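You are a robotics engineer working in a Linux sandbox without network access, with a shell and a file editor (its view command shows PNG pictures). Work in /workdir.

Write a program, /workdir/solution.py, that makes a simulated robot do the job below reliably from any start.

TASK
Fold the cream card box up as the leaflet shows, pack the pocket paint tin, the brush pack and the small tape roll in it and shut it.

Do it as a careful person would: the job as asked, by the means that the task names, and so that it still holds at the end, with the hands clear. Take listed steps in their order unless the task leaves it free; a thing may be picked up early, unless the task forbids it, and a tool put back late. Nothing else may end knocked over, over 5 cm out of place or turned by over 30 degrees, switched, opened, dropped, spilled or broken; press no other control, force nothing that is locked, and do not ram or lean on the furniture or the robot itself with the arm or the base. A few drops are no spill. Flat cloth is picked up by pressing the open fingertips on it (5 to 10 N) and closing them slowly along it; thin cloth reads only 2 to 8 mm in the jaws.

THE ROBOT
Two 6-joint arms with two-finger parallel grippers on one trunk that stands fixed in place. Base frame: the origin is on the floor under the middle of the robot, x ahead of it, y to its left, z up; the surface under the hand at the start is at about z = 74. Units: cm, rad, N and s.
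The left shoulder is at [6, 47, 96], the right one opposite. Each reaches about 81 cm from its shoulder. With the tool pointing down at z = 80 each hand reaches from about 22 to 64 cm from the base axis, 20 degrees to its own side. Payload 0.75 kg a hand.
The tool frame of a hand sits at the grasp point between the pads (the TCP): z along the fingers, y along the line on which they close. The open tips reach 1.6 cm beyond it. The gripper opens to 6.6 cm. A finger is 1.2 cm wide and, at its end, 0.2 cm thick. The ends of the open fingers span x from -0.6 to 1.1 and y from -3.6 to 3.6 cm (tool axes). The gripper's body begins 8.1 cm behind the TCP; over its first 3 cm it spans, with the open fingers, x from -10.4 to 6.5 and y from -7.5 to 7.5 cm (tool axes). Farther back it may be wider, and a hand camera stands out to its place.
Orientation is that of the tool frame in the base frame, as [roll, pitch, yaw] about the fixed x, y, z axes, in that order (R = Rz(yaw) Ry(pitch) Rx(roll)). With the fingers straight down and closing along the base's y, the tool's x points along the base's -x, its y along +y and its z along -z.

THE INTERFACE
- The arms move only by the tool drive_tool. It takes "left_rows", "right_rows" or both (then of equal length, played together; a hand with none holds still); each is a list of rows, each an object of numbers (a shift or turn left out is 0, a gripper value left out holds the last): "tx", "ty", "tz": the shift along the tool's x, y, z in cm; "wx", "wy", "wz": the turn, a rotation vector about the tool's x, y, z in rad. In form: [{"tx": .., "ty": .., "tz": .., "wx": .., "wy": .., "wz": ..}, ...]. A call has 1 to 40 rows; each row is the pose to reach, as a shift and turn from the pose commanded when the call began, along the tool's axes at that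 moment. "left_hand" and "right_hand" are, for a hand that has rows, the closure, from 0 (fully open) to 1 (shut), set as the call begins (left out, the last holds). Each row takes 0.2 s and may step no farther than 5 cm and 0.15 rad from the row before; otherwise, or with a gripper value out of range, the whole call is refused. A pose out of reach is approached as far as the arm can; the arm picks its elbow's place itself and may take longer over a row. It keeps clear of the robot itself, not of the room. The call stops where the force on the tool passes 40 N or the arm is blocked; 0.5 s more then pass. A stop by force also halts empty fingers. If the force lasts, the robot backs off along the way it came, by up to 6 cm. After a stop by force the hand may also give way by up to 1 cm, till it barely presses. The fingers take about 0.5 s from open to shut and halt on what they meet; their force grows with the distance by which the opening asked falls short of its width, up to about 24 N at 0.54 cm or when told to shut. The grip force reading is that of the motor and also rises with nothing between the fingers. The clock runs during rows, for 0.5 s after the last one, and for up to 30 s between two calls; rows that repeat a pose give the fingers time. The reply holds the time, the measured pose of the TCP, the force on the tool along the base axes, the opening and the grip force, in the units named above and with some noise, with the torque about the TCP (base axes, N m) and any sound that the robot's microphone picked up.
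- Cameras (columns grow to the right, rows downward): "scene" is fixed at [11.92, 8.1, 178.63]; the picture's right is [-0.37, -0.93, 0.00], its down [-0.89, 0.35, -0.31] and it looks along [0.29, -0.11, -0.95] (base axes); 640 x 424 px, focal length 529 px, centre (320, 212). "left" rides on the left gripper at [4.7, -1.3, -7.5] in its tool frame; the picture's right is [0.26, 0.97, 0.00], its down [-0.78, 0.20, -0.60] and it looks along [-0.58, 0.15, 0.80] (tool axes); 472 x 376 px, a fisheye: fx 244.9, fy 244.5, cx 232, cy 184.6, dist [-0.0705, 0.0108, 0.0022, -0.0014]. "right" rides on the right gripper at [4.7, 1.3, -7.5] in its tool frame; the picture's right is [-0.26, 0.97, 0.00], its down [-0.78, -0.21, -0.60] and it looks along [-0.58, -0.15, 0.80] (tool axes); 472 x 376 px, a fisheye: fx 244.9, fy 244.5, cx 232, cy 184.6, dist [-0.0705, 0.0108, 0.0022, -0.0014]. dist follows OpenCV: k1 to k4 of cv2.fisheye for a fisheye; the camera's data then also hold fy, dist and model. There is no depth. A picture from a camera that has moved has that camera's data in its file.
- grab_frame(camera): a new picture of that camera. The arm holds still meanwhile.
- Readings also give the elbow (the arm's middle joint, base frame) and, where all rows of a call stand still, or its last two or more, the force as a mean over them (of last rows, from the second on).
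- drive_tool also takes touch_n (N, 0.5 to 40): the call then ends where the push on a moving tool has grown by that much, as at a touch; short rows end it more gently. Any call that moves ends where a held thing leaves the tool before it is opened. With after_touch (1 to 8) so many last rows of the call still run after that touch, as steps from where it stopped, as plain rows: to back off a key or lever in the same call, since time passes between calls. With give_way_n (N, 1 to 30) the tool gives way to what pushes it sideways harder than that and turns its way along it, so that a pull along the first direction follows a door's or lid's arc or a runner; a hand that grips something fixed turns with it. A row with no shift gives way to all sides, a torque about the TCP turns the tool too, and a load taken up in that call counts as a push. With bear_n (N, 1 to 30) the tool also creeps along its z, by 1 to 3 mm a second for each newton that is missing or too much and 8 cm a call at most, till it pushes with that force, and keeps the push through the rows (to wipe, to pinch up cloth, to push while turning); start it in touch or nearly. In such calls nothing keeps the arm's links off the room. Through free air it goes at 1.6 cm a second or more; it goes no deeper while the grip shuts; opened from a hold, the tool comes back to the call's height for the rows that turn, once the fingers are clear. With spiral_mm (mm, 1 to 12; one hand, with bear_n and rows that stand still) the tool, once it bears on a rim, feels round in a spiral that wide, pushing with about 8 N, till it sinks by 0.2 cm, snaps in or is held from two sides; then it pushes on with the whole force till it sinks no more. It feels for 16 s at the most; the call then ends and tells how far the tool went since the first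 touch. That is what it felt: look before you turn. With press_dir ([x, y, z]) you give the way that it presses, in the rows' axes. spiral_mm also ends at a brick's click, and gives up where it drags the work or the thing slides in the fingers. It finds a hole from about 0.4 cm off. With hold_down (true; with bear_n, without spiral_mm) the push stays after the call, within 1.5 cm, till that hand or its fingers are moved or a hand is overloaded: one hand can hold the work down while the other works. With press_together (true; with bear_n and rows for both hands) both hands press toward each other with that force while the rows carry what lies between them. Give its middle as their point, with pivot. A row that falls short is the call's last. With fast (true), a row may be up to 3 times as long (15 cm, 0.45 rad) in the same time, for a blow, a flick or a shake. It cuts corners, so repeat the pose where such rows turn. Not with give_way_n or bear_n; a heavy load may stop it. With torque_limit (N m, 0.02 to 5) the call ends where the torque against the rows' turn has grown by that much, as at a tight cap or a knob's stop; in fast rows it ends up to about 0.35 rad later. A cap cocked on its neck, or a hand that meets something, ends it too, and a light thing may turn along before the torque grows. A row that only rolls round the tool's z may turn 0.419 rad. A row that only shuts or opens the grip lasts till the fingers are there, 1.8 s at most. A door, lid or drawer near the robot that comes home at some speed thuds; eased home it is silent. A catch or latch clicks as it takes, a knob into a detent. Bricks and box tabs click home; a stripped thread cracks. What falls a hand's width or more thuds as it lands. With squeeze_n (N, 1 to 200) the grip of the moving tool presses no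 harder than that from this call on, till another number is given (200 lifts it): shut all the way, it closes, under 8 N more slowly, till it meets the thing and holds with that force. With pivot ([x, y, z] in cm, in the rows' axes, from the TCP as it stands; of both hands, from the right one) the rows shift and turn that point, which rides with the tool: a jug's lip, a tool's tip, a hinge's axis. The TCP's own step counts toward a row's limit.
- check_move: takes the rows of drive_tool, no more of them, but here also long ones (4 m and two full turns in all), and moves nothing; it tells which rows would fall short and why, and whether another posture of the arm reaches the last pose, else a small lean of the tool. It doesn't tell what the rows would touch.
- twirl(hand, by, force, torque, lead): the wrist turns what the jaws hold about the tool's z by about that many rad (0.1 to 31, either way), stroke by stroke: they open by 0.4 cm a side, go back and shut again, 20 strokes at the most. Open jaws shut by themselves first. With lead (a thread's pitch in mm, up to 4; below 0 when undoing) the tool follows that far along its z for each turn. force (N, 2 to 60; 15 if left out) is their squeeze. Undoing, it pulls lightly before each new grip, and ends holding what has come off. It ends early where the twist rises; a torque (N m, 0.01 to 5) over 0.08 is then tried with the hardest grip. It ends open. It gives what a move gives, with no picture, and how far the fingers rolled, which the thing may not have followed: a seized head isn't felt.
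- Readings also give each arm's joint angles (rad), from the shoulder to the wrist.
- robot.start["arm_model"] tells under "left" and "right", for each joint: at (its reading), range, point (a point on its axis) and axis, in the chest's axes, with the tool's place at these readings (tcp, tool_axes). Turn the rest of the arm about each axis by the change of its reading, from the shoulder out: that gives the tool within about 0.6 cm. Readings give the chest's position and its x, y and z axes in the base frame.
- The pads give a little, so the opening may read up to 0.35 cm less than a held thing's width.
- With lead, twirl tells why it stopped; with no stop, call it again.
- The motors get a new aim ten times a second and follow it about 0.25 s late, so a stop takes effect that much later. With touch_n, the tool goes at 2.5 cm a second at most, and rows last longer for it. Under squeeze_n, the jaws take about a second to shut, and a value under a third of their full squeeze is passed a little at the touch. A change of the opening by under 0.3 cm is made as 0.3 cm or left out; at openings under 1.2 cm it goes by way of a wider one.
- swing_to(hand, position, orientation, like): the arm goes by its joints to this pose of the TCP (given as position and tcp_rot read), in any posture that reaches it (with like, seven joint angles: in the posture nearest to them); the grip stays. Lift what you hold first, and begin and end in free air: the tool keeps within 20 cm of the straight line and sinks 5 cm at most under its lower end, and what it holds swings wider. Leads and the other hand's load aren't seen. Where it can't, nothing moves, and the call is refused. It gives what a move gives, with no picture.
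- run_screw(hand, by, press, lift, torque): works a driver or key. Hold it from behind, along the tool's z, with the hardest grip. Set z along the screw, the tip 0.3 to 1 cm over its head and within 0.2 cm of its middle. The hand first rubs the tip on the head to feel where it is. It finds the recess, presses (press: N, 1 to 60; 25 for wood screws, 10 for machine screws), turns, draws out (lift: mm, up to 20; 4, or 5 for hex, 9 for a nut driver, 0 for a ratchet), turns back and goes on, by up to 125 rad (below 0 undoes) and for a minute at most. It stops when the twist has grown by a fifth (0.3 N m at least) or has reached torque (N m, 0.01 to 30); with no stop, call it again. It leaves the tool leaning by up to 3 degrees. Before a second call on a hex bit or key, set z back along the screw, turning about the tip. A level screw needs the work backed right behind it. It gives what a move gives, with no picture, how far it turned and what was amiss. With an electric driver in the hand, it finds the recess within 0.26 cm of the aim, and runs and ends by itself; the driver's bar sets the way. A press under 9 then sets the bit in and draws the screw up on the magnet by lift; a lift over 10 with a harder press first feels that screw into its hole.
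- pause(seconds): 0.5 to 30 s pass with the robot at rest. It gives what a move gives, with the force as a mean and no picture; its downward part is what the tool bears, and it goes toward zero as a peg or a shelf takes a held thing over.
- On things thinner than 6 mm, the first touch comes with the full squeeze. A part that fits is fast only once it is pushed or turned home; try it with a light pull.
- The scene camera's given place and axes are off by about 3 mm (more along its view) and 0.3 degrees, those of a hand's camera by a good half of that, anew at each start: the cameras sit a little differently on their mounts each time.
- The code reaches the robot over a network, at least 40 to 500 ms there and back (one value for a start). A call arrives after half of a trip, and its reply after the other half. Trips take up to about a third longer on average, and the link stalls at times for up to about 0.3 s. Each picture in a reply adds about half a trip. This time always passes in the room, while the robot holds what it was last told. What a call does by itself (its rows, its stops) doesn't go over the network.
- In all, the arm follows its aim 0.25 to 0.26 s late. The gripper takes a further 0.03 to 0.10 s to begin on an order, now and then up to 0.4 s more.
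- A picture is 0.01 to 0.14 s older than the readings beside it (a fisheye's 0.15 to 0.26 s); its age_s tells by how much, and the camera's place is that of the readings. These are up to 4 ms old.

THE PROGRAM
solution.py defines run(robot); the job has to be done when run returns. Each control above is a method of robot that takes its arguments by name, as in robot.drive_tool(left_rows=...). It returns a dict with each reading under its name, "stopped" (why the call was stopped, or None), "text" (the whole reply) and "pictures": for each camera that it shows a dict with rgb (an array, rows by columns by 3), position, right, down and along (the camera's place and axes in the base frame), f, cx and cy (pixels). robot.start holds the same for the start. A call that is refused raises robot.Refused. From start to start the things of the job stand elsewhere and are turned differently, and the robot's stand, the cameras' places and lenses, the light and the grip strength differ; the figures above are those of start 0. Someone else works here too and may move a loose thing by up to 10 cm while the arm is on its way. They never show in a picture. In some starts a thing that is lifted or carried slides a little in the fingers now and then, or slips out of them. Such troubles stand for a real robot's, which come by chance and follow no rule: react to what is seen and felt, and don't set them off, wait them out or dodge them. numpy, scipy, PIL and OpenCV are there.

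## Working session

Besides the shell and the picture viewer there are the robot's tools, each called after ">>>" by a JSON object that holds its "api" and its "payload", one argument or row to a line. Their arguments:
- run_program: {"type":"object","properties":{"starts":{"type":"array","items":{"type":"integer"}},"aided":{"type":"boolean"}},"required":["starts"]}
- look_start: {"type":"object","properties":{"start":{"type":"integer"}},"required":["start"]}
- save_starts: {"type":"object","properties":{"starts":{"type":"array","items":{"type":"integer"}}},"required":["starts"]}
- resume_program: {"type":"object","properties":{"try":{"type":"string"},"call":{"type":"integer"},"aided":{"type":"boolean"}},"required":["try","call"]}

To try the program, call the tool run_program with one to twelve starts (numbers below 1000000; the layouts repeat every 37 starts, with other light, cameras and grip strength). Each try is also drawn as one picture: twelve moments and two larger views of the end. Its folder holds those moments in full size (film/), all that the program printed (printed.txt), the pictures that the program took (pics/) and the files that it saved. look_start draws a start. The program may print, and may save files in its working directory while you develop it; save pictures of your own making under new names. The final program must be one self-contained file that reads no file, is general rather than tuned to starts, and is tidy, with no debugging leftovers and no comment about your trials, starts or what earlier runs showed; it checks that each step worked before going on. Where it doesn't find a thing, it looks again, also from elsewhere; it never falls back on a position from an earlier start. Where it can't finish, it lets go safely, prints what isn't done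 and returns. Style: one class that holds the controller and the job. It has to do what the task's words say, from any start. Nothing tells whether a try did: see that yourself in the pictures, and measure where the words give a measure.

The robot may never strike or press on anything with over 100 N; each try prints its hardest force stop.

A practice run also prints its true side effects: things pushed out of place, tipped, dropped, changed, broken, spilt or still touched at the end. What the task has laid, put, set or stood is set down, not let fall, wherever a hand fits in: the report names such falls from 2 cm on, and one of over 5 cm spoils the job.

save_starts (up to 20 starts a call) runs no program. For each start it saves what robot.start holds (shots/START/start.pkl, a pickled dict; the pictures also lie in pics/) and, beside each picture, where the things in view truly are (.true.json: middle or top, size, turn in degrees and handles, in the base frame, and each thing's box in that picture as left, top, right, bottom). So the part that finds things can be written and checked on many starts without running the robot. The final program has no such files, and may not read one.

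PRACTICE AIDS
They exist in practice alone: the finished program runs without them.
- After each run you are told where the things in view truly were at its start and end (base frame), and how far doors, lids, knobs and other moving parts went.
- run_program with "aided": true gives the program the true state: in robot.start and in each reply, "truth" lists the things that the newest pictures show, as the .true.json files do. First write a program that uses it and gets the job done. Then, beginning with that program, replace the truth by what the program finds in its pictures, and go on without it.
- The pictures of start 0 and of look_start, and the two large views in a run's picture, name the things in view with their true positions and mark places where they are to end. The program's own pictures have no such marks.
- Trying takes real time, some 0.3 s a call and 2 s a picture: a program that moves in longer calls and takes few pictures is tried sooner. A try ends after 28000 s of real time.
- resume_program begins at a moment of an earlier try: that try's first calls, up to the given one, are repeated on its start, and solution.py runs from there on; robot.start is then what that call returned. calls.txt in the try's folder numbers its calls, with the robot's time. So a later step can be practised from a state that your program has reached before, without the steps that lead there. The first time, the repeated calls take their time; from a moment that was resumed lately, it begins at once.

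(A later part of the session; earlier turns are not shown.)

```bash
cd /workdir/dev; cat p5.py
```

```text
    # ---- folding
    def hinge(self, name, along):
        """A point on a flat-lying panel's hinge, and the panel's outward direction, in the base frame."""
        _, (u, v), out, _ = PANELS[name]
        return self.at(*(vec(u, along, .15) if out[0] else vec(along, v, .15))), self.B @ out

    @staticmethod
    def pad(p, R, out, gap, finger=1):
        """The pose that puts the end of the outer (1) or inner (-1) finger at p."""
        return p - R[:, 1] * np.sign(R[:, 1] @ out) * finger * gap / 2, R

    def pad_now(self, h, out, finger=1):
        p, R = self.tip(h)
        return p + R[:, 1] * np.sign(R[:, 1] @ out) * finger * self.gap(h) / 2

    @staticmethod
    def arc(pivot, out, radius, deg, off=0.):
        return pivot + (radius * cosd(deg) + off * sind(deg)) * out + (radius * sind(deg) - off * cosd(deg)) * W

    def pry(self, h, name, along, width, R, force=14):
        """Press a fingertip against the flat panel's edge, so that it drags the edge up along its arc."""
        pivot, out = self.hinge(name, along)
        edge = pivot + out * width; edge[2] = self.table
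        self.go(h, *self.pad(edge + out * .8 + W * 1.5, R, out, 6.6), step=1.5, ease=2)
        self.go(h, *self.pad(edge + out * .7 + W * (.5 * abs(R[2, 0]) + .1), R, out, 6.6), step=.4, push=-5 * W)
        edge[2] = self.pad_now(h, out)[2]
        self.go(h, *self.pad(edge + out * .1, R, out, 6.6), step=.3, push=-4 * W - 5 * out)
        self.shift(h, 0, push=-force * out - 3 * W, rows=5)
        pivot = self.pad_now(h, out) - out * width
        self.goal[h] = self.tip(h)[0], R
        for marks, push in (((4, 10, 16, 21), force), ((27, 33), force - 3), ((40, 48), force - 7)):
            self.move(h, [self.pad(self.arc(pivot, out, width, a), R, out, 6.6) for a in marks], step=.3, push=-push * out)
            self.wait(2.5)
            if (self.goal[h][0] - self.tip(h)[0]) @ out > 1.8: break
        self.goal[h], self.push[h] = (self.tip(h)[0], R), np.zeros(3)
        self.move(h, [self.pad(pivot + out * a + W * z, R, out, 6.6) for a, z in ((width, 3), (width + 1, 3))], step=.8)

    def pry_options(self, name, width, alongs, sweep, hands=HANDS, aside=4.):
        """The ways to pry a panel up at one place on its edge and then, nearer the hand's own side, lead the pad through sweep."""
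        work = {h: [] for h in hands}
        for h, along, sideways, flip in itertools.product(hands, alongs, (0, 10, 20, 30, 38, -10, -20, -30), (1, -1)):
            pivot, out = self.hinge(name, along)
            side = np.cross(W, out); side *= np.sign(side @ self.toward(h, pivot))
            R = lean(out, 7) @ lean(side, sideways) @ upright(out * flip)
            then = np.clip(along + aside * np.sign(side @ (self.hinge(name, along + 1)[0] - pivot)), min(alongs), max(alongs))
            poses = [(*self.pad(pivot + out * a + W * z, R, out, 6.6), 6.6) for a, z in ((width + .8, 0), (width * .6, width * .7), (-.5, 3))]
            poses += [(*self.pad(self.hinge(name, then)[0] + out * a + W * z, R, out, 3.3), 3.3) for a, z in [(width + .8, .4)] + sweep]
            work[h].append((abs(sideways - 10) * .7 + abs(along - np.mean(alongs)) * .5, poses, (along, then, R, sideways)))
        return work

    def scoop(self, h, pivot, out, width, R):
        """Get behind a panel that has been pried up, and carry its edge along on the pad."""
        self.move(h, [self.pad(pivot + out * (width + 1) + W * z, R, out, 3.3) for z in (6, .7)], step=1.5, grip=3.3)
        self.move(h, [self.pad(self.arc(pivot, out, width, a) - out * .2 - W * z, R, out, 3.3) for a, z in ((20, 1.1), (35, 1.4), (50, 1.5), (65, 1.5))], step=.6, push=-2 * out)

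    def start_fold(self, name, width, alongs, sweep, holds, **options):
        """Hold the card, and get the other hand's finger behind a panel; gives both hands, the hinge and the finger's attitude."""
        h, (along, then, R, *info), other, hold = self.team(self.pry_options(name, width, alongs, sweep, **options), 6.6, lambda tag: holds(tag[0]))
        self.note(name, along, then, info)
        self.park(h); self.hold(other, *hold)
        self.shift(other, 0, push=-20 * W + 6 * self.hinge(name, along)[1])
        for tries, force in enumerate((14, 14, 17, 17, 0)):
            pivot, out = self.hinge(name, along)
            self.travel(h, *self.pad(pivot + out * (width + 2) + 7 * W, R, out, 6.6), grip=6.6, height=7, squeeze_n=200)
            self.look(h, *[name][:tries])
            if self.angle[name] + sum(self.angle[n] for n in ('rim', 'front') if name == 'inner') > 10: break
            if not force: raise InterruptedError(f'the {name} panel stays flat')
            self.pry(h, name, along, width, R, force); self.bend(**{name: 15})
        pivot, out = self.hinge(name, then)
        self.scoop(h, pivot, out, width, R)
        return h, other, pivot, out, R

    def fold(self, name, width, to, alongs, holds, force=3):
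        """Raise a flat panel and bend it far enough over for it to stay standing."""
        r = width - 1.1
        h, other, pivot, out, R = self.start_fold(name, width, alongs, [(0, r), (r * cosd(to), r * sind(to))], holds)
        corner, aim, bent = .55 * abs(R[2, 0]) * W, min(to, 144), 0
        def reach(r, a, off=0): return self.pad(self.arc(pivot, out, r, a, off) + corner * np.clip((a - 85) / 40, 0, 1), R, out, 3.3)
        self.move(h, [reach(r, a, .2) for a in np.linspace(85, aim, 5)], step=.8, push=-3 * W * (to > 120))
        for _ in range(10):
            self.wait(2)
            d = self.pad_now(h, out) - corner - pivot; before, bent = bent, np.degrees(np.arctan2(d[2], d @ out)) % 360 + 4
            self.note('bent', round(bent))
            if bent > to - 2: break
            aim = min(max(aim + 7 * (bent < before + 3), min(bent + 12, to + 4)), bent + 30)
            self.move(h, [reach(r, aim, .2)], step=.4, rows=2, push=-force * W * (to > 120))
        self.wait(2)
        self.move(h, [reach(r + .2, a, .4) for a in np.linspace(to - 20, to * .6 - 28, 4)], step=1.5)
        self.bend(**{name: max(rest_angle(to), self.angle[name])}, **{n: -33 for n in HINGES if n.endswith(' ear') and PANELS[n][0] == name})
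        self.park(h); self.let_go(other)

    def wall_point(self, u, front, rim, roll, r, off=0.):
        """A point on the inner wall's outer face, when it is rolled over by roll, of which the rim's crease takes its part."""
        M, t = self.placed('inner', dict(self.angle, front=front, rim=rim, inner=roll - rim))
        return self.at(*(M @ vec(u, -13.76 - r, -.1 - off) + t))

    def raise_front(self):
        """Break the inner wall's crease while the table still backs the rim, then stand the front wall up."""
        sweep = [(0, 1.5), (-4, 5.5), (-8.5, 6)]
        h, other, _, out, R = self.start_fold('inner', 4.64, (-2, 0, 2), sweep, self.base_spots, hands=('right',), aside=0)
        u = (self.B.T @ (self.goal[h][0] - self.O))[0]
        def lead(*marks, **options): self.move(h, [self.pad(self.wall_point(u, front, 11, roll, r), R, out, 3.3) for front, roll, r in marks], **options)
        lead((3, 76, 3.1), (2, 92, 2.9), (2, 108, 2.7), step=.6, push=-2 * W - 2 * out)
        self.wait(2)
        lead((15, 96, 2.7), (30, 90, 2.8), (45, 86, 2.9), (60, 83, 3), (75, 82, 3), (89, 82, 3), step=.8)
        self.wait(4)
        lead((84, 55, 3.2), (60, 45, 3.2), (40, 40, 3.2), step=1.5)
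        self.bend(front=53, rim=9, inner=55)
        self.shift(h, 3 * W + out * 2)
        self.park(h); self.let_go(other)

    @staticmethod
    def base_spots(_): return [(c, 0, v) for c, v in ((0, 3.5), (1, 1.5), (2, 5.5), (2, -.5))]

    def comb(self, h, u, R):
        """Roll the inner wall down with one open finger; the other, once it is below the rim, keeps the front wall upright."""
        out, angle = -self.B[:, 1], self.angle
        first = angle['rim'] + angle['inner']
        def stroke(front, roll, tilt, off=0.):
            roll = max(roll, first); r = np.interp(roll, (100, 140), (2.7, 3.4))
            p = self.wall_point(u, front, max(angle['rim'], np.interp(roll, (45, 110, 168), (10, 30, 50))), roll, r, off)
            clear = np.interp(p[2] - self.table - 4 * sind(tilt), (3.6, 4.4), (.15, .9))
            gap = 5.2 if front < 90 else np.clip((self.at(u, -8.3 - clear) - p) @ out / cosd(tilt), 1.5, 5.2)
            return self.pad(p, lean(out, tilt) @ R, out, gap, -1), gap, (out * (12 * -sind(front + roll) + 4 * cosd(front + roll)) + W * (12 * cosd(front + roll) + 4 * sind(front + roll))) / r
        self.move(h, [stroke(angle['front'], 0, 14, off)[0] for off in (2.5, 1)], grip=5.2, step=1.5)
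        self.move(h, [stroke(*mark, 14)[0] for mark in ((angle['front'], 0), (angle['front'] + 15, first + 15), (80, first + 20), (87, min(first + 25, 125)))], step=.8)
        for roll, tilt in ((97, 14), (110, 14), (122, 12), (134, 9), (145, 6), (156, 3), (168, 0)):
            pose, gap, push = stroke(90, roll, tilt)
            if roll > min(first + 25, 125): self.move(h, [pose], grip=gap, rows=5, step=.5, push=push)

    def roll_in(self, h='right', other='left'):
        """Comb the inner wall down, pinch the double wall, and press its ridge till the tabs click."""
        along, out = self.B[:, 0], -self.B[:, 1]
        def pinch(u, R): return self.at(u, -7.75, 1.3), R
        combs = [(c * .5 + abs(u), [(self.at(u, -15, 7), lean(out, 14) @ R, 5.2), (self.at(u, -6.5, 5), lean(out, 14) @ R, 5.2), (*pinch(u, R), 1.5)], (u, R))
                 for u in (0, -1.5, 1.5, -3, 3) for c, R in self.squared(out, (0, 8, 16, 24))]
        presses = [(a * .1 + b * .5 + abs(abs(w) - 6), [(p, S), (p - 5 * S[:, 2], S)], (w, S))
                   for w in (-7, -5.5, 5.5, 7) for a in (10, 20, 30, 40) for b in (0, 10, 20, 30) for flip in (1, -1)
                   for p, S in [(self.at(w, -7.55, 5.3), lean(along * np.sign(w), a) @ lean(-out, b) @ upright(along * flip))]]
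        work = [(cost + c * .6, poses, (*tag, *press)) for cost, poses, tag in self.ranked(h, combs, 5.2, keep=24)
                for c, _, press in self.ranked(other, presses, 0, enough=2, avoid=self.balls(h, *pinch(*tag), 1.5), panels=['near', 'far'])]
        _, (u, R, w, S), _, hold = self.team({h: work}, 5.2, self.base_spots)
        self.note('ridge', u, w, np.round(self.B.T @ S[:, 2], 2), np.round(self.B.T @ R[:, 2], 2))
        self.park(h); self.hold(other, *hold)
        self.travel(h, self.at(u, -10, 13.5), R, grip=6.6, squeeze_n=200)
        self.look(h)
        self.move(h, [self.pad(self.at(u, -16, 11.5), lean(out, 14) @ R, out, 5.2, -1)], step=2.)
        self.heard = ''
        self.comb(h, u, R)
        self.go(h, *pinch(u, R), step=.4)
        self.grip(h, 0, rows=8, squeeze_n=200)
        self.note('pinch', self.gap(h))
        if not .5 < self.gap(h) < 2.2: raise InterruptedError('the double wall is not in the fingers')
        def clasp(squeeze): self.grip(h, self.gap(h) + .45, squeeze_n=200); self.grip(h, 0, rows=8, squeeze_n=squeeze)
        clasp(4)
        self.let_go(other)
        ridge = self.at(w, (self.B.T @ (self.pad_now(h, out) - self.O))[1] + .75, 5.2)
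        self.travel(other, ridge + 3 * W, S, grip=0); self.go(other, ridge + 1.3 * W, step=.6)
        ridge += out * ((ridge - self.tip(other)[0]) @ out) * .7
        def slipped(): return self.tip(other)[0][2] < ridge[2] - .9
        for force, squeeze in ((9, 0), (17, 0), (22, 0), (20, 12), (6, 0), (6, 4), (18, 0), (25, 0), (24, 200), (24, 4)):
            if squeeze: clasp(squeeze)
            self.go(other, ridge, push=-force * (W + .1 * out), rows=5); self.wait(1.5)
            if 'click' in self.heard or slipped(): break
        if not slipped():
            self.grip(h, self.gap(h) + .5, rows=6, squeeze_n=200)
            self.go(other, ridge - .1 * W, push=-20 * W, rows=5); self.wait(2)
        self.bend(**(dict(front=88, rim=88, inner=92) if 'click' in self.heard else dict(rim=20, inner=75)))
        self.go(other, ridge + 3 * W - 2 * out, step=.6)
        self.grip(h, 6.6, rows=6, squeeze_n=200)
        self.shift(h, 7 * W)

    def press_rim(self, h, force):
        """Lay the back of the shut fingers on the front wall's rim."""
        out = self.B[:, 1]
        def rest(): return self.at(0, -6.9, 4.75)
        S = self.best(h, [(c, [(rest(), lean(out, -40) @ R)], lean(out, -40) @ R) for c, R in self.squared(out)], 0)
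        self.hover(h, rest(), S)
        self.go(h, rest() + 2 * W); self.go(h, rest() + .5 * W, step=.6); self.go(h, rest(), step=.3, push=-force * W); self.wait(2)

    def wait(self, seconds): self.call('pause', seconds=seconds)

    def fold_side(self, name, to):
        s = PANELS[name][2][0]
        self.fold(name, 4.95, to, (-5.5, -3, 0, 3, 5.5), lambda v: [(c, -s * u, v) for c, u in ((0, 3), (1, 5), (0, 1), (1, -1))], 8)

    def right_side(self, name):
        """Push a side upright again; the crease's friction keeps it there."""
        s = PANELS[name][2][0]
        def touch(a, v, R):
            M, t = self.placed(name, dict(self.angle, **{name: a}))
            return self.at(*(M @ vec(s * 13.6, v, -.7) + t)) + 1.4 * R[:, 2], R
        first = self.angle[name] - 18
        work = {h: [(c, [touch(a, v, R) for a in (first, 95)], (v, R)) for v in (-4, 0, 4) for c, R in self.attitudes(h, self.at(s * 9, v), (0, 12, 24, 32))] for h in HANDS}
        h, (v, R), other, hold = self.team(work, 0, self.any_spots)
        self.park(h); self.hold(other, *hold, force=15)
        self.travel(h, *touch(first, v, R), grip=0)
        self.move(h, [touch(95, v, R)], step=.4, push=-2 * s * self.B[:, 0])
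        self.wait(2)
        self.move(h, [touch(70, v, R)], step=.5)
        self.bend(**{name: 91})
        self.park(h); self.let_go(other)

    def any_spots(self, _):
        return [(0, u, v) for u in (-4, 0, 4) for v in (-4, 0, 4)] + [(14, 0, 10.5), (25, 0, 16)] + [(14, 0, -10.5), (25, 0, -16)] * bool(self.angle['front'] < 5)

    def straddle_ear(self, name, a, tilt, flip, clear=0.):
        """The pose in which one open finger touches the ear's outer face, turned by a, and the other the side's inner face."""
        side, (_, v), out, _ = PANELS[name]
        angles = dict(self.angle, **{side: 83, name: a})
        (M, t), (N, n) = self.placed(name, angles), self.placed(side, angles)
        inward, along = self.B @ N[:, 2] * vec(1, 1, 0), -self.B @ out
        p, roll = self.at(*(M @ vec(PANELS[side][2][0] * 11, v + out[1] * 3.8, -.8) + t)), 0
        p[2] = self.table + np.interp(a, (60, 120), (3, 1.3))
        def under_edge(X, R, t):
            local = ((X - self.O) @ self.B - t) @ R
            return local[np.abs(local[:, 0]) < max(13.6, np.abs(local[:, 0]).min() + .1)]
        for _ in range(7):
            y = along * cosd(roll) + inward * sind(roll)
            R = lean(np.cross(W, y) * -np.sign(np.cross(W, along)[0]), tilt) @ upright(unit(y) * flip)
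            pusher, prop = (under_edge(p + y * d + (RIDGES * [1, k * flip, 1]) @ R.T, *plane) for d, k, plane in ((0, -1, (M, t)), (6.6, 1, (N, n))))
            middle = under_edge(p[None], M, t)[0]
            move = self.B @ M @ vec(0, v + out[1] * 3.8 - middle[1], -clear - pusher[:, 2].max()) * vec(1, 1, 0)
            p = p + move
            roll = np.clip(roll + 9.5 * (.3 + clear + np.interp(a, (80, 130), (0, 1)) - prop[:, 2].min() - move @ inward), -70, 70)
        return p + y * 3.3, R

    def fold_ear(self, name, to):
        """The side would tip and wedge the ear against the card below it, so one finger props it while the other leads the ear round."""
        first = self.angle[name]
        def sweep(tag, angles): return [self.straddle_ear(name, a, *tag) for a in angles]
        options = [(tilt * .6, poses, (tilt, flip)) for tilt in (0, 10, 18, 25, 32) for flip in (1, -1) for poses in [sweep((tilt, flip), np.linspace(first, to, 5))]]
        h, tag, other, hold = self.team(dict.fromkeys(HANDS, options), 6.6, self.any_spots)
        self.note(name, tag)
        self.park(h); self.hold(other, *hold, force=15)
        p, R = self.straddle_ear(name, first, *tag, .9)
        self.travel(h, p - 7 * R[:, 2], R, grip=6.6, squeeze_n=200)
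        self.look(h)
        self.go(h, *self.straddle_ear(name, first, *tag, .9), step=1., ease=1)
        self.move(h, sweep(tag, np.linspace(first, to, 16)), step=.8)
        self.wait(4)
        self.move(h, sweep(tag, np.linspace(to - 20, to * .62 - 30, 5)), step=1.5)
        self.bend(**{name: rest_angle(to)})
        self.park(h); self.let_go(other)

    def fold_wing(self, name, to):
        s = PANELS[name][2][0]
        self.fold(name, 4.13, to, (20, 22.3, 24.5), lambda v: [(abs(w - v) * 4 + c, -s * u, w) for w in (16, 18, 20, 22.3, 24.5) for c, u in ((0, 3), (0, 5), (1, 0))])

    def fold_flap(self, name, to):
        self.fold('flap', 4.18, to, (-4, 0, 4), lambda u: [(c + abs(w - u) * 2, w, v) for c, v in ((0, 23), (2, 21), (5, 19)) for w in (-4, -2, 0, 2, 4)])

    def lid_point(self, back, lid, r, inside=0.):
        M, t = self.placed('lid', dict(self.angle, back=back, lid=lid))
        return self.at(*(M @ vec(0, 13.06 + r, inside) + t))

    def best(self, h, options, gap, **room):
        cost, _, tag = self.ranked(h, options, gap, **room)[0]
        self.note('best', h, round(cost))
        return tag

    def squared(self, out, sideways=(0, 10, 20, 30)):
        """(cost, R) of the ways the jaws may close along out."""
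        side = np.cross(W, out)
        return [(abs(deg), lean(side, deg) @ upright(out * flip)) for flip in (1, -1) for deg in sorted({*sideways, *(-d for d in sideways)})]

    def flap_point(self, back, lid, flap, r, inside=0.):
        M, t = self.placed('flap', dict(self.angle, back=back, lid=lid, flap=flap))
        return self.at(*(M @ vec(0, 28.4 + r, inside) + t))

    def lift_lid(self, h, to=52):
        out, flap = self.B[:, 1], self.angle['flap']
        def held(back, R):
            lid, bend = min(back / 4, 9), flap + 6 - back * .35
            return self.flap_point(back, lid, bend, 2.2, .15), lean(out, 90 - back - lid - bend) @ R
        R = self.best(h, [(c, [held(0, R), held(to, R)], R) for c, R in self.squared(out, (0,))], 3)
        p, S = held(0, R)
        self.travel(h, p - 4 * S[:, 2], S, grip=3)
        self.go(h, p, step=1.5, ease=2)
        self.grip(h, 0, rows=8, squeeze_n=9)
        self.move(h, [held(a, R) for a in np.linspace(0, to, 7)[1:]], step=1.2, push=2 * W)
        self.wait(4)
        self.move(h, [held(a, R) for a in (38, 24)], step=1.5)
        self.bend(back=rest_angle(to))
        self.grip(h, 4, squeeze_n=200)
        self.shift(h, -6 * self.goal[h][1][:, 2])

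    def raise_lid(self, h, other):
        """Stand the back wall up and tip the lid forward; one finger ends on the lid, the other behind the wall."""
        out = self.B[:, 1]
        def behind(back, lid, r):
            slope = max(back + lid, 78)
            p = self.lid_point(back, lid, 15.3) - (out * cosd(slope) + W * sind(slope)) * (15.3 - r) + out * .2
            return p + W * max(0, self.table + .6 - p[2])
        self.park(h); self.press_rim(other, 14)
        if self.angle['back'] < 12: self.lift_lid(h)
        R = self.best(h, [(c, [(p, lean(out, 42) @ R) for p in (self.at(0, 30, 1.5), behind(88, 12, 12), self.at(0, 6, 6.5))], lean(out, 42) @ R) for c, R in self.squared(out, (0,))], 0)
        def lead(gap, *marks, **options):
            for m in marks: self.move(h, [self.pad(behind(*m), R, out, gap, -1)], grip=gap, **options)
        back, lid = self.angle['back'], self.angle['lid']
        if back < 35:
            self.travel(h, self.at(0, 33, 3), R, grip=0); self.go(h, self.at(0, 31, .8))
            lead(0, (10, 0, 12), (24, 0, 11), (36, 7, 11), (50, 10, 11), (64, 12, 11.5), (78, 12, 12.3), (88, 12, 8), step=1.2)
            lead(1.5, (88, 12, 8), rows=2); lead(4, (88, 12, 8), rows=2); lead(6.6, (88, 12, 8), (90, 20, 6.5), (90, 35, 6), step=1.2)
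        else:
            self.travel(h, *self.pad(behind(back, lid, 7) + 3 * out, R, out, 6.6, -1), grip=6.6)
            lead(6.6, (back, lid, 7), (70, lid, 6.5), (86, lid, 6), step=.8)
        lid = np.clip(lid + 8, 55, 66)
        lead(6.6, (90, lid, 5.1 / sind(lid)), step=.4, push=-2 * out - 2 * W)
        self.shift(h, 0, push=-1.5 * W, rows=2)
        self.let_go(other); self.shift(other, -5 * out + W)
        self.bend(back=89, lid=lid)

    def tuck(self, h, other):
        """Take the corner between lid and flap in the jaws, bend the flap under, lower it into the box and press the lid home."""
        out = self.B[:, 1]
        def straddle(lid, flap, r, R):
            a, b = self.lid_point(89, lid, 12.6), self.flap_point(89, lid, flap, r)
            d = a - b
            return (a + b) / 2, lean(out, -np.degrees(np.arctan2(d[2], d @ out))) @ R, np.linalg.norm(d)
        R = self.best(h, [(c, [straddle(a, f, 3.3, R) for a, f in ((55, 50), (78, 108))], R) for c, R in self.squared(out, (0,))], 4)
        flap, lid = self.angle['flap'], self.angle['lid']
        p, S, gap = straddle(lid - 6, flap - 16, 3.6, R)
        self.travel(h, p - 4 * S[:, 2], S, grip=6.6, height=16, squeeze_n=200)
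        self.look(h, 'lid', 'flap')
        flap, lid = self.angle['flap'], np.clip(self.angle['back'] + self.angle['lid'] - 86, 60, 70)
        for mark in ((lid - 8, flap - 14, 3.6), (lid, flap - 14, 3.6), (lid + 2, flap, 3.6), (max(lid + 3, 67), 80, 3.5), (max(lid + 4, 69), 96, 3.3), (max(lid + 5, 71), 110, 3.2),
                     (75, 110, 3.1), (79.5, 108, 2.8)):
            p, S, gap = straddle(*mark, R)
            self.go(h, p, S, grip=gap, rows=5, step=.5, push=3 * out if mark[1] > 75 else None)
        top = self.lid_point(89, 80, 12.6)
        for deg, gap in ((30, gap), (15, 4.5), (10, 6.6)): self.move(h, [self.pad(top, lean(out, -deg) @ R, out, gap)], grip=gap, rows=4, step=.4)
        self.bend(back=89, lid=80, flap=92)
        self.look(h, 'flap')
        if self.angle['flap'] < 78: raise InterruptedError('the flap has not gone in')
        for a in (84, 88, 93): self.move(h, [self.pad(self.lid_point(89, a, 12.6), R, out, 6.6)], rows=4, step=.4, push=-(a - 82) * W)
        self.wait(2)
        self.bend(back=88, lid=92, flap=88)
        self.shift(other, 3 * W + 5 * out)
        self.shift(h, 1.5 * W, step=.3); self.shift(h, 8 * W); self.wait(5)
```

```bash
cd /workdir/dev; cat p6.py; cat dv.py; cat g.sh; cat lq; cat ls_
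```

```text
    # ---- the job
    def look(self, h, *names):
        """Check the box's place, and the named panels, from where the hand stands."""
        self.wait(.5)
        before = self.O
        if self.take_in(self.view(h), names, (.35, .35, .02)) is False and not self.mishaps or np.linalg.norm(self.O - before) > 2:
            raise InterruptedError('the box is not where it was')

    def overview(self):
        for h in sorted(HANDS, key=lambda h: self.goal[h][0][2], reverse=True): self.park(h)
        self.wait(.5)
        return self.view('scene')

    def vantage(self, target, hands=HANDS):
        """A picture from over a point."""
        target = vec(*target[:2], self.table + 2)
        def options(h):
            return [(c + 8 * abs(R[:, 0] @ self.B[:, 1]), [(target + R @ (TIP - self.mount[h][0] - vec(-7.5, 0, 32)), R)], h) for c, R in self.attitudes(h, target, (0, 12, 24))]
        _, poses, h = min((self.ranked(h, options(h), 6.6)[0] for h in hands), key=lambda o: o[0])
        self.park(HANDS[h == 'left'])
        if h in self.astray: self.gauge(h)
        self.travel(h, *poses[0], grip=6.6, squeeze_n=200); self.wait(.5)
        self.watcher = h
        return self.view(h)

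    def survey(self, *names):
        """Find where the box lies and how far the named panels are bent, from one place after another till a picture shows it all."""
        found = False
        for aside in (0, 4, -5, 8, -1):
            target = np.mean([self.panel_block(n)[0] for n in names or ['base']], 0) * .75 + self.at(0, 4) * .25 + self.B[:, 1] * aside
            view = self.vantage(target, [HANDS[aside < 0]] if aside else HANDS)
            if self.take_in(view, names, (.9, .9, .05)) or self.take_in(view, names, (.9, .9, .05), True):
                found = True
                if all(view['agreed'][[name in lineage(n) for n in PANELS]].sum() > 3 for name in names): return
            elif not found: self.take_in(self.overview(), (), (.9, .9, .05), True)
        if not found: raise RuntimeError('the box is not to be seen')

    def back_off(self, why):
        """Set down what is held, open the jaws and draw both hands back, the one that holds the card down last."""
        self.note('BACK OFF', why)
        load, self.load = self.load, None
        self.mishaps += 1
        with suppress(InterruptedError):
            if load and self.gap('right') > 1: self.go('right', vec(*self.goal['right'][0][:2], self.table + 1), step=.5, touch_n=12)
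        for h in sorted(HANDS, key=self.gap, reverse=True):
            if self.goal[h][0][2] > self.table + 16: continue
            with suppress(InterruptedError): self.shift(h, .3 * W, grip=6.6 * (self.gap(h) > .15), rows=6, squeeze_n=200)
            with suppress(InterruptedError): self.shift(h, -3 * self.goal[h][1][:, 2] + 4 * W, step=1.)

    def step(self, what, act, check=None):
        self.note('==', what)
        try:
            act(); self.mishaps = 0
        except InterruptedError as why: self.back_off(why)
        for _ in range(3):
            try: return (check or self.survey)()
            except InterruptedError as why: self.back_off(why)
        raise RuntimeError(what)

    def attempt(self, what, done, act, tries=4, check=None):
        """Act and look until a step is done."""
        for _ in range(tries):
            if done(): return
            self.place_box(*self.place, 2.2)
            self.step(what, act, check)
        if not done(): raise RuntimeError(what)

    def crease(self, name, fold, over, least):
        """Bend a panel over by more each time, until it stays at the least angle."""
        def act():
            nonlocal over
            if self.angle[name] > .6 * least: over = min(over + (least + 4 - self.angle[name]), 176)
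            fold(name, over)
        self.attempt(f'folding the {name} panel', lambda: self.angle[name] > least, act, check=lambda: self.survey(*[PANELS[name][0]] * name.endswith(' ear'), name))

    def find_blank(self):
        for guess in ((42, 14), (42, 0), (42, 28)):
            self.x[PLACE] = *guess, 0
            views = [self.overview(), *map(self.view, HANDS)]
            if any(self.search(view, np.arange(-180, 180, 3)) for view in views): return
        raise RuntimeError('the box is not to be seen')

    def begin(self):
        """Find the blank, and learn from looking at it how the arms and their cameras truly stand."""
        self.find_blank()
        for h in HANDS:
            if not any(self.calibrate(h) or self.find_blank() for _ in range(3)): raise RuntimeError(f'the {h} camera does not show the box')
        self.doubt(slice(SLACK.start), 0)

    def get_bearings(self):
        self.near, self.far, self.right = self.O[0] - 12, self.O[0] + 14, self.O[1] - 29
        views = [self.look_down(x, self.O[1] - dy, 18) for x, dy in ((40, 30), (24, 24))] + [self.overview(), *map(self.view, HANDS)]
        for _ in range(2): self.measure_table(views)
        for view in views[::-1]:
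            poses = {n: self.spot(view, n) for n in SIZES}
            self.items.update({n: p for n, p in poses.items() if p is not None})
        for name in SIZES:
            if name not in self.items: self.find(name)
        self.out, self.home, self.low = max(self.near + 16.8, 40.3), max(self.near + 7.5, 36), max(self.near + 10, 38)

    def fold_walls(self):
        y = self.make_room((self.low, self.out, self.home))
        self.survey()
        for side, x in (('far', self.low), ('near', self.out)):
            self.place_box(x, y)
            self.crease(side, self.fold_side, 157, 88)

    def fold_ears(self):
        y = self.O[1]
        self.place_box(self.home, y)
        for name in HINGES:
            if name.endswith(' ear'): self.crease(name, self.fold_ear, *((148, 66) if 'front' in name else (167, 88.5)))
        self.place_box(self.low, y)

    def fold_front(self):
        def rolled(): return self.angle['front'] > 82 and self.angle['rim'] + self.angle['inner'] > 168
        def act():
            if self.angle['front'] < 35: return self.raise_front()
            for side in ('near', 'far'):
                if self.angle[side] < 84 and righted.count(side) < 2:
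                    righted.append(side)
                    return self.right_side(side)
            self.roll_in()
        righted = []
        self.attempt('folding the front wall', rolled, act, 10, lambda: self.survey('front', 'near', 'far'))
        self.attempt('pressing the tabs home', lambda: 'click' in self.heard, lambda: self.press_rim('right', 20), 3)
        self.firm = True

    def pack_all(self):
        for name in SIZES: self.find(name)
        clear = [y + 11.8 for name, pose in self.items.items() for x, y in footprint(name, pose) if abs(x - self.low) < 13]
        self.place_box(self.low, min(max(self.right + 10.5, -7, *clear), self.O[1]))
        for name in SIZES: self.pack(name)

    def fold_lid(self):
        y = max(self.right + 5.5, -17)
        for name, x in (('near wing', max(self.near + 15.6, 39.5)), ('far wing', self.home)):
            self.place_box(x, y)
            self.crease(name, self.fold_wing, 160, 87)
        self.crease('flap', self.fold_flap, 114, 52)
        self.place_box(self.low, max(self.right + 9.5, -7))

    def shut_lid(self):
        def act(): self.raise_lid('left', 'right'); self.tuck('right', 'left')
        self.attempt('shutting the lid', lambda: self.angle['back'] > 83 and self.angle['back'] + self.angle['lid'] > 175, act, 4, lambda: self.survey('back'))

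    def work(self, *stages):
        """Do the stages in turn; one that is cut short is taken up again from what has been reached."""
        stages = stages or (self.begin, self.get_bearings, self.fold_walls, self.fold_ears, self.fold_front, self.pack_all, self.fold_lid, self.shut_lid)
        for i, stage in enumerate(stages):
            self.note('#####', stage.__name__)
            for left in (3, 2, 1, 0):
                try:
                    stage()
                    break
                except (InterruptedError, RuntimeError, self.robot.Refused) as why:
                    self.back_off(why)
                    if left < 3 * isinstance(why, RuntimeError) or not left: return self.finish(why, stages[i:])
        self.finish()

    def finish(self, why=None, undone=()):
        for h in sorted(HANDS, key=lambda h: self.goal[h][0][2], reverse=True):
            with suppress(InterruptedError, self.robot.Refused): self.park(h)
        print(f'Given up ({why}). Not done: ' + ', '.join(s.__name__.replace('_', ' ') for s in undone) if undone else 'The box is folded, packed and shut.')
"""development wrapper: truth, log, resume"""
import os,pickle,json,glob
from job import *
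import job
np.set_printoptions(precision=2,suppress=True,linewidth=220)
NAMES={'left side':'near','right side':'far','front wall':'front','wall top':'rim','inner wall':'inner','back wall':'back','lid':'lid','lid flap':'flap',
 'left front ear':'near front ear','left back ear':'near back ear','right front ear':'far front ear','right back ear':'far back ear','left lid wing':'near wing','right lid wing':'far wing'}
SH={'near':'N','far':'F','front':'fr','rim':'rim','inner':'in','back':'bk','lid':'lid','flap':'flap','near front ear':'nf','near back ear':'nb','far front ear':'ff','far back ear':'fb','near wing':'nw','far wing':'fw'}
TN={'paint tin':'pocket paint tin','brush pack':'brush pack','tape roll':'small tape roll'}
ALL='begin get_bearings fold_walls fold_ears fold_front pack_all fold_lid shut_lid'
class Dev(Packer):
    digits=None; keep=True
    def __init__(s,robot,resume=None):
        s.f=open('log.txt','w'); os.makedirs('st',exist_ok=True); s.quiet=False
        if resume:
            for run,call in resume:
                d='/workdir/runs/'+run
                if abs(pickle.load(open(f'{d}/st/{call}.pkl','rb'))['last']['t']-robot.start['t'])<3: break
            else: raise SystemExit('no state')
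            resume=run,call; print(resume)
            s.__dict__.update(pickle.load(open(f'{d}/st/{resume[1]}.pkl','rb'))); s.robot=robot; s.last.update(robot.start)
            for k,v in dict(items={},packed=[],load=None,heard='',astray=set(),norm={},dice=np.random.default_rng(0),mishaps=0,firm=False,watcher=None).items(): s.__dict__.setdefault(k,v)
        else:
            s.n=0; s.true={}; s.shown={}; super().__init__(robot)
        s.tag=''; s.take()
    def note(s,*a): print('   ',*[x for x in a],file=s.f,flush=True)
    def take(s):
        for t in s.last.get('truth',[]):
            n=t['name'].replace('cream card box ',''); s.true[NAMES.get(n,n)]=t
    def box(s):
        b=s.true['cream card box']; s.x[PLACE]=*b['centre'][:2],np.radians(b['yaw'])
        for i,n in enumerate(HINGES):
            if n in s.true: s.x[FOLDS.start+i]=np.radians(s.true[n]['now'])
    def state(s,full=False):
        if full: s.shown={}
        now={SH[n]:round(t['now'],s.digits) for n,t in s.true.items() if n in SH}
        b=s.true.get('cream card box')
        if b: now['B']=f"{b['centre'][0]},{b['centre'][1]},{b['centre'][2]-74.1:.1f}/{b['yaw']:.0f}/{b['tilt']}"
        out=' '.join(f'{k}={v}' for k,v in now.items() if s.shown.get(k,0)!=v); s.shown=now; return out
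    def save(s):
        pickle.dump({k:v for k,v in s.__dict__.items() if k not in('robot','f','last')}|{'last':{k:v for k,v in s.last.items() if k!='pictures'}},open(f'st/{s.n}.pkl','wb'))
    def call(s,name,**a):
        r=super().call(name,**a); s.n+=1; s.take()
        m=f'#{s.n} {s.tag}'; s.tag=''
        for h in HANDS:
            if h+'_rows' in a:
                p,R=s.tip(h); B=s.B; O=s.O; f=lambda x:','.join('%.1f'%y for y in x)
                m+=f" {h[0]} {f(B.T@(p-O))} e{f(B.T@(p-s.goal[h][0]))} F{','.join('%.0f'%y for y in B.T@r[h+'_force'])} g{s.gap(h):.1f}"
        if name=='grab_frame':
            c=r['pictures'][a['camera']]; m+=' pic '+a['camera']
            cv2.imwrite(f"p{s.n:03d}{a['camera'][0]}.png",c['rgb'][:,:,::-1] if a['camera']=='scene' else c['rgb'][::-1,::-1,::-1])
        extra=[l[:130] for l in r['text'].split('\n') if not l.startswith(('t:','stops so','left_','right_','chest','left joints','right joints','taken'))]
        st=s.state()
        if not s.quiet or st or extra: print(m,'|',st,*extra,file=s.f,flush=True)
        s.save(); return r
    def move(s,*a,**k):
        r=super().move(*a,**k); s.save(); return r
    def pic(s,cam): return s.call('grab_frame',camera=cam)['pictures'][cam]
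    def wait(s,t): s.tag='wait'; s.call('pause',seconds=t)
    def compare(s,kind,names):
        """vision against truth; gross errors are logged and put right"""
        if 'cream card box' not in s.true: return
        x=s.x.copy(); s.box(); t=s.x.copy(); s.x=x; d=x-t; d[38]=(d[38]+np.pi)%(2*np.pi)-np.pi; e=dict(zip(HINGES,np.degrees(d[FOLDS]))); T=dict(zip(HINGES,np.degrees(t[FOLDS])))
        e['inner']+=e['rim']; e['rim']=0
        bad=[n for n in HINGES if abs(e[n])>13]; off=np.hypot(*d[PLACE][:2])>1.3 or abs(d[38])>.06
        s.note('vis',kind,np.round(d[PLACE]*[1,1,57.3],1),*[f'{SH[n]}={T[n]:.0f}{e[n]:+.0f}' for n in HINGES if n in names or abs(e[n])>5],'WRONG' if bad or off else '')
        if s.rescue:
            if off: s.x[PLACE]=t[PLACE]
            for n in bad+['rim']*('inner' in bad): s.bend(**{n:T[n]})
    rescue=True
    def look(s,h,*n):
        s.names=('look',)+n; super().look(h,*n); s.compare('look',n)
    def vantage(s,*a):
        s.names=s.asked; return super().vantage(*a)
    def survey(s,*n):
        s.tag='SURVEY'; s.asked=n
        try: super().survey(*n)
        except RuntimeError:
            s.note('vis LOST WRONG')
            if not s.rescue: raise
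        s.compare('survey',n); s.note('STATE',s.state(True))
    def spot(s,v,name):
        p=super().spot(v,name); t=s.true.get(TN[name])
        if p is not None and t: s.note('spot',name,v['name'],np.round(p,1),'err',np.round(p[:2]-t['centre'][:2],1),round((p[2]-t['yaw']+90)%180-90) if name[0]!='t' else '', 'tilt',t['tilt']) if np.hypot(*(p[:2]-t['centre'][:2]))>.3 or t['tilt']>2 else 0
        return p
    def go_on(s,steps):
        def stage(n):
            def f():
                s.note('at',s.n); s.save()
                try: getattr(s,n)()
                except RuntimeError as e: s.note('FAILED',e); s.back_off(e); s.finish(e,[f]); raise SystemError
            f.__name__=n; return f
        with suppress(SystemError): s.work(*map(stage,steps.split()))
        print(s.state(True))
    def view(s,name,picture=None):
        v=super().view(name,picture)
        if picture is None and s.keep: pickle.dump(({k:x for k,x in v.items() if k not in('shade','warmth','red','brown','gloom')}|{'names':s.__dict__.pop('names',None)},s.x,s.P,s.true),open(f'v{s.n:03d}{name[0]}.pkl','wb'))
        return v
    def begin(s):
        s.quiet=True; super().begin(); s.quiet=False; s.compare('begin',())
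        for h in HANDS: s.note(np.degrees(s.x[JOINTS[h]]),s.x[SEAT[h]][:3],s.bias[h]*1e3)
g () 
{ 
    sed 's/\.0\b//g' ../runs/051_start$1/log.txt | awk -v a=$2 -v b=$3 '/^#[0-9]/{n=substr($1,2)+0} n>=a&&n<=b' | grep -v '^ *trim\|^ *see' | sed 's/ B=[^ ]*//; s/wait | *$/w/' | grep -v '^#[0-9]* w$' | cut -c1-${4:-120}
}
#!/bin/bash
# condensed log: notes and lines where something changed. usage: lq [run] [from] [to]
d=$(ls -d /workdir/runs/${1:-[0-9]}* | tail -1); [ -d /workdir/runs/$1 -a -n "$1" ] && d=/workdir/runs/$1; echo $d
sed 's/np.float64//g; s/\.0\b//g' $d/log.txt | awk -v a=${2:-0} -v b=${3:-99999} '/^#[0-9]/{n=substr($1,2)+0} n>=a&&n<=b' | grep -v '| *$' | grep -v '| B=[^ ]*$' | grep -v '^ *trim\|^ *see .*[0-9] $' | cut -c1-${W:-170}
#!/bin/bash
# steps only
for d in /workdir/runs/${1}*; do echo $d; sed 's/np.float64//g; s/\.0\b//g' $d/log.txt | awk '/^#[0-9]/{n=substr($1,2)+0} /==|STATE|BACK OFF|FAILED|gauge|#####/{ if($1=="STATE"){s="";for(i=2;i<=NF;i++){split($i,a,"=");if(v[a[1]]!=a[2])s=s" "$i;v[a[1]]=a[2]}; printf " ->%s", s} else if($1=="=="){$1=""; printf "\n%d%s", n, $0} else if($1=="#####") printf " [%s]", $2; else {$1=$1; printf " {%s}", substr($0,1,70)} }'; echo; done | sed 's/folding the //; s/ panel//; s/moving the box into reach/move/'
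```

```bash
cd /workdir/dev; cat p4.py
```

```text
    # ---- moving things about
    def slide(self, h, path, force=10):
        """Drag what the fingertip presses on through the points of path."""
        R, z = self.goal[h][1], self.goal[h][0][2]
        way = unit((path[0] - self.goal[h][0]) * vec(1, 1, 0))
        self.shift(h, way * .1, push=(way * .35 - W) * force, rows=2)
        self.move(h, [(vec(*p[:2], z), R) for p in path], step=.7, ease=2, push=(way * .35 - W) * force)
        self.shift(h, 0, push=-force * W, rows=2)

    def presser(self, hands, spots, path, avoid=None):
        """Hand, point and attitude for pressing on one of spots (cost, u, v) and following path(point)."""
        ways = []
        for h in hands:
            options = [(extra + c, [(p, R)], (h, p, R)) for extra, u, v in spots for p in [self.at(u, v, .3)] if min(p[0], path(p)[-1][0]) > self.near + 2
                       for c, R in self.attitudes(h, p)]
            ways += [(cost + 20 * max(0, 1 - self.margin(h, [(x, R) for x in path(p)], 0, avoid)), (h, p, R))
                     for cost, _, (_, p, R) in self.ranked(h, options, 0, keep=40, avoid=avoid, panels=self.standing())]
        self.note('presser', round(min(w[0] for w in ways)))
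        return min(ways, key=lambda w: w[0])[1]

    def turn_box(self):
        """Pin one end of the box with the right hand and swing the other round with the left."""
        yaw = np.degrees(self.x[PLACE][2])
        pins = [(0, 0, -15.5), (4, 0, -10.6)] if self.angle['front'] + abs(self.angle['inner']) < 8 else [(0, 0, -3), (2, 0, 0)]
        _, pin, R = self.presser(['right'], pins, lambda p: [p])
        def path(p): return [pin + turn(W, -a) @ (p - pin) for a in np.linspace(0, yaw * 1.05 + 2.5 * np.sign(yaw), 6)[1:]]
        spots = [(0, u, 10.6) for u in (-11, 11) if self.angle['far'] + self.angle['near'] < 5] + [(3, u, 25) for u in (-6, 0, 6)] + [(10, 0, 10.6)] * (pins[0][2] < -10)
        _, p, S = self.presser(['left'], spots, path, self.balls('right', pin, R, 0))
        self.hold('right', pin, R, 4); self.hold('left', p, S, 11)
        self.slide('left', path(self.goal['left'][0]), 11)
        self.x[PLACE] = *(pin + turn(W, -yaw) @ (self.O - pin))[:2], 0
        self.let_go('left'); self.let_go('right')

    def drag_box(self, to):
        flat = [(0, 0, 10.6), (3, 0, 16), (0, 0, -3), (0, 0, 2)] + [(1, 0, -10.6)] * bool(self.angle['front'] < 5)
        h, p, R = self.presser(HANDS, flat, lambda p: [p + to - self.O])
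        self.park(HANDS[h == 'left']); self.hold(h, p, R, 8)
        self.slide(h, [self.goal[h][0] + to - self.O], 8)
        self.x[PLACE][:2] = to[:2]
        self.let_go(h)

    def lead_box(self, to):
        """Take the finished tray by its double wall, which also sets it square."""
        h = 'right'
        def ends(R):
            p, back = self.at(0, -7.8, 3.1), self.B.T
            return [(p, R), (to + back @ (p - self.O), back @ R)]
        R = self.best(h, [(c, ends(R), R) for c, R in self.squared(self.B[:, 1])], 4)
        self.travel(h, ends(R)[0][0] - 7 * R[:, 2], R, grip=4, squeeze_n=200)
        self.look(h)
        start, end = ends(R)
        self.move(h, [start], step=1.5, ease=2)
        self.grip(h, 0, rows=8, squeeze_n=16)
        if not .5 < self.gap(h) < 1.4: raise InterruptedError('the double wall is not in the fingers')
        self.move(h, [end], step=.8, swing=.02, ease=2, push=-1.5 * W)
        self.grip(h, 4, squeeze_n=200)
        self.shift(h, -6 * end[1][:, 2], step=1.5)
        self.x[PLACE] = *to[:2], 0

    def place_box(self, x, y, slack=1.1):
        """Bring the box to a place on the table, square to its edges."""
        self.place = x, y; to = vec(x, y, self.table)
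        def askew(): return abs(np.degrees(self.x[PLACE][2])) > (6 if self.angle['far'] < 5 else 9) * slack**.5
        for _ in range(8):
            if not askew() and np.linalg.norm(to - self.O) < slack: return
            self.step('moving the box into reach', lambda: self.lead_box(to) if self.firm else self.turn_box() if askew() else self.drag_box(to))
        if np.linalg.norm(to - self.O) > 3: raise RuntimeError('moving the box into reach')

    def relocate(self, work, gap, cost):
        """If there is a free place where the work on the box is much better within reach, bring the box there and begin the step anew."""
        room = self.room_map([footprint(n, p) for n, p in self.items.items() if n not in self.packed])
        Rs, ts = self.frames(); rim = (np.einsum('nij,nj->ni', Rs[EDGES[0]], EDGES[1]) + ts[EDGES[0]])[:, :2]
        best = cost - 16, None
        for x, y in itertools.product(np.arange(max(self.near + 7.5, 34), self.far - 15, 2), np.arange(max(self.right + 5.5, -17) if self.packed else max(self.right + 10, -8), self.right + 43, 2)):
            d = vec(x, y, self.table) - self.O; far = np.linalg.norm(d)
            if far < 1.5 or far > 13 or min(room(rim + d[:2] * t).min() for t in (.3, .6, 1)) < min(1.2, room(rim).min() - .1): continue
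            for h in work:
                options = [(c + far, [(p + d, *rest) for p, *rest in poses], None) for c, poses, _ in work[h] if c + far < best[0]
                           and all(p[2] > self.table + 1.2 or p[0] + d[0] - 3.3 * abs(R[0, 1]) > self.near + 1 for p, R, *_ in poses)]
                best = min([best] + [(c, (x, y)) for c, *_ in self.ranked(h, options, gap)], key=lambda b: b[0])
        self.note('relocate', round(cost), best)
        if best[1]:
            self.place_box(*best[1])
            raise InterruptedError('the box has been brought into reach')

    def box_track(self, places):
        """The outlines that the box's panels cover as it is turned square and dragged through places."""
        pin = self.at(0, -15.5); yaw = np.degrees(self.x[PLACE][2])
        poses = [(pin + turn(W, -a) @ (self.O - pin), yaw - a) for a in np.linspace(0, yaw, 4)]
        for x, y in places: poses += [(p, 0) for p in np.linspace(poses[-1][0], vec(x, y, 0), 8)]
        shapes = [(np.column_stack([p[3], np.zeros(len(p[3]))]) @ R.T + t) for n, p in PANELS.items() for R, t in [self.placed(n)]]
        return [(shape @ turn(W, a).T + p)[:, :2] for p, a in poses for shape in shapes]

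    def room_map(self, outlines):
        """A function that tells how far points on the table lie from the outlines."""
        image = np.ones((400, 400), np.uint8)
        for outline in outlines: cv2.fillPoly(image, [np.int32((outline + [0, 55]) * 4 * 16)], 0, shift=4)
        distance = cv2.distanceTransform(image, cv2.DIST_L2, 5) / 4
        return lambda points: self.sample(distance, (points + [0, 55]) * 4)

    def parking(self, name, items, room, reach, spacing):
        """The nearest pose for a thing, lying along x, that room finds clear and that keeps its distance from the other things."""
        places = np.dstack(np.meshgrid(np.arange(self.near, self.far, .5), np.arange(self.right, self.right + 22, .5))).reshape(-1, 2)
        half = SIZES[name][:2] / 2
        shape = places[:, None] + np.dstack(np.meshgrid(np.linspace(-1, 1, 7), np.linspace(-1, 1, 3))).reshape(-1, 2) * half
        others = self.room_map([footprint(n, p) for n, p in items.items() if n != name])
        fingers = places[:, None] + [[0, half[1] + 1], [0, -half[1] - 1]]
        good = ((room(shape).min(1) > 0) & (others(shape).min(1) > spacing) & (others(fingers).min(1) > 1.8) & (places - half > [self.near + .6, self.right + .6]).all(1)
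                & (np.linalg.norm(places - self.arm['right']['point'][1][:2], axis=1) < reach))
        if good.any(): return vec(*min(places[good], key=lambda p: np.linalg.norm(p - items[name][:2]) - min(p[1] - half[1] - self.right, 2)), 0)

    def plan_room(self, xs):
        """Choose where the box is folded, and the new places of the things that lie in the way."""
        plans = []
        for y in np.arange(min(3, self.right + 37.5), 18):
            pry = [footprint('tape roll', vec(xs[-1], y - 19.5, 0))]
            distance = self.room_map(self.box_track([(x, y) for x in xs]) + pry)
            for order in itertools.permutations(self.items):
                items, moves = dict(self.items), []
                for name in order:
                    outline = footprint(name, items[name])
                    if distance(np.linspace(outline, np.roll(outline, 1, 0), 6)).min() > 1.3: continue
                    items[name] = self.parking(name, items, lambda p: distance(p) - 1.9, 61, 1.3)
                    if items[name] is None: break
                    moves.append((name, items[name]))
                else: plans.append((y * 1.5 + max(y - 7, 0) * 3 + sum(4 + np.linalg.norm((p - self.items[n])[:2]) * .2 for n, p in moves), y, moves))
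            if plans and y > min(p[1] for p in plans) + 4: break
        if not plans: raise RuntimeError('there is no room to fold the box')
        return min(plans, key=lambda p: p[0])[1:]

    def look_down(self, x, y, height):
        R = upright(V); self.travel('right', self.reachable('right', vec(x, y, self.table + height), R), R, grip=6.6); self.wait(.5)
        return self.view('right')

    def find(self, name):
        """Look for a thing, first where it was seen last and then from other places."""
        posts = [(self.near + dx, self.right + dy, 16) for dx, dy in ((6, 9), (22, 8), (34, 4), (12, 22), (26, 20))]
        for i, post in enumerate([None] + posts):
            if post is None and name not in self.items:
                pose = self.spot(self.overview(), name)
                if pose is None: continue
                self.items[name] = pose
            x, y, z = post or (*self.items[name][:2] - [7, 0], 12)
            view = self.look_down(max(x, 22), y, z)
            poses = {n: self.spot(view, n) for n in SIZES}
            self.items.update({n: p for n, p in poses.items() if p is not None})
            if poses[name] is not None: return
        raise RuntimeError(f'the {name} is not to be seen')

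    def grasps(self, name, to, rise):
        """(cost, poses, tag) of the ways to take a thing and bring it to a pose."""
        pose, round_ = self.items[name], name == 'tape roll'
        for spin, tip, cant in itertools.product(range(0, 360, 30) if round_ else (0, 180), (0, 12, -12, 23, -23, 33, -33), (0, 6, -6)):
            G = turn(W, spin) @ lean(U, tip) @ lean(V, cant) @ upright(V)
            for change in range(-120, 121, 30) if round_ else (to[2] - pose[2] + 90) % 180 - 90 + vec(0, 180, -180):
                def poses(G=G, change=change):
                    return [(vec(*(pose + (to - pose) * t)[:2], self.table + .5 + .5 * abs(G[2, 0]) + z), turn(W, pose[2] + change * t) @ G)
                            for t, z in ((0, 0), (0, rise), (.33, rise), (.67, rise), (1, rise), (1, .3 * (rise > 4)))]
                yield abs(tip) * .4 + abs(cant) * 1.5 + abs(change) * .02, poses, (G, change)

    def fetch(self, name):
        """Slide a thing that can't be taken where it lies to a better place."""
        h, p = 'right', vec(*self.items[name][:2], self.table + SIZES[name][2])
        room = self.room_map(self.box_track([])[:len(PANELS)] + [footprint(n, x) for n, x in self.items.items() if n != name])
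        outline = footprint(name, self.items[name]); outline = np.linspace(outline, np.roll(outline, 1, 0), 5).reshape(-1, 2)
        def merit(d):
            clear = [room(outline + d[:2] * t).min() for t in np.linspace(0, 1, 8)]
            if min(clear) < min(clear[0], 1) - .1 or (outline + d[:2] < [self.near + .6, self.right + .6]).any(): return -np.inf
            return min(clear[-1], 3.5) * 3 - max(np.linalg.norm((p + d - self.arm[h]['point'][1])[:2]), 55) - np.linalg.norm(d) * .1
        d = max((heading(a) * r for a in range(0, 360, 15) for r in range(2, 17)), key=merit)
        if np.isinf(merit(d)): raise RuntimeError(f'the {name} is hemmed in')
        R = self.best(h, [(c, [(p, R), (p + d, R)], R) for c, R in self.attitudes(h, p)], 0, panels=self.standing())
        self.travel(h, p - 7 * R[:, 2], R, grip=6.6)
        p = vec(*self.confirm(name)[:2], p[2])
        self.grip(h, 0, rows=1, squeeze_n=200)
        self.press(h, p, 7); self.slide(h, [p + d], 7); self.let_go(h)

    def confirm(self, name):
        self.wait(.5)
        pose, known = self.spot(self.view('right'), name), self.items[name]
        if pose is None: raise InterruptedError(f'the {name} is not under the hand')
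        pose[2] = known[2] + (pose[2] - known[2] + 90) % 180 - 90
        self.items[name] = pose
        if np.linalg.norm((pose - known) * [1, 1, .1]) > 1.5: raise InterruptedError(f'the {name} has moved')
        return pose

    def carry(self, name, to, rise, then=np.zeros(3)):
        """Take a thing, lift it by rise, lower it at to, slide it on by then and let it go."""
        h, width = 'right', SIZES[name][1]
        opening = min(width + 1.9, 6.6)
        cost, poses, (G, change) = self.ranked(h, self.grasps(name, to, rise), width + .8, enough=.6, panels=self.standing(), items=set(self.items) - {name})[0]
        self.note('grasp', name, round(cost), np.round(G[:, 2], 2), round(change))
        if cost > 45: return self.fetch(name)
        (p, R), known = poses[0], self.items[name]
        self.travel(h, p - 7.5 * R[:, 2], R, grip=6.6, squeeze_n=200)
        pose = self.confirm(name)
        p, R = vec(*pose[:2], p[2]), turn(W, pose[2] - known[2]) @ R
        self.move(h, [(p - 3 * R[:, 2], R), (p, R)], step=.9, ease=2, grip=opening)
        self.grip(h, 0, rows=10, squeeze_n=8)
        if abs(self.gap(h) - width + .15) > .6: raise InterruptedError(f'the {name} is not in the fingers')
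        self.load = name
        self.shift(h, rise * W, step=1.5)
        self.move(h, poses[2:5], step=2., ease=2)
        if self.gap(h) < width - .8: raise InterruptedError(f'the {name} has slipped')
        self.go(h, poses[5][0] + W * .5, step=1., ease=2)
        if then.any(): self.shift(h, then, step=.6, ease=2)
        self.shift(h, -.6 * W, step=.25, push=-1. * W)
        self.load = None
        self.grip(h, min(width + .7, 6.6), squeeze_n=200)
        self.shift(h, -8 * self.goal[h][1][:, 2], step=1.5)
        self.items[name] = vec(*(to + then)[:2], to[2])

    def make_room(self, xs):
        """Put aside what lies in the box's way; gives the y at which it is to be folded."""
        for _ in range(9):
            y, moves = self.plan_room(xs)
            self.note('room', y, moves)
            if not moves: return y
            try: self.carry(*moves[0], 2.4)
            except InterruptedError as why: self.back_off(why)
            self.find(moves[0][0])
        raise RuntimeError('making room for the box')

    def lies_packed(self, name):
        x, y, yaw = self.items[name]; u, v = ((footprint(name, self.items[name]) - self.O[:2]) @ self.B[:2, :2]).T
        return np.abs(u).max() < 7.2 and v.min() > -6.9 and v.max() < 7.4

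    def pack(self, name):
        def put():
            u, v, yaw = BERTHS[name]; short = 2 * (name == 'brush pack')
            self.carry(name, vec(*self.at(u, v - short)[:2], yaw + np.degrees(self.x[PLACE][2])), 6, self.B[:, 1] * short)
        self.find(name)
        self.attempt(f'packing the {name}', lambda: self.lies_packed(name), put, 6, lambda: (self.survey(), self.find(name)))
        self.packed.append(name)
```

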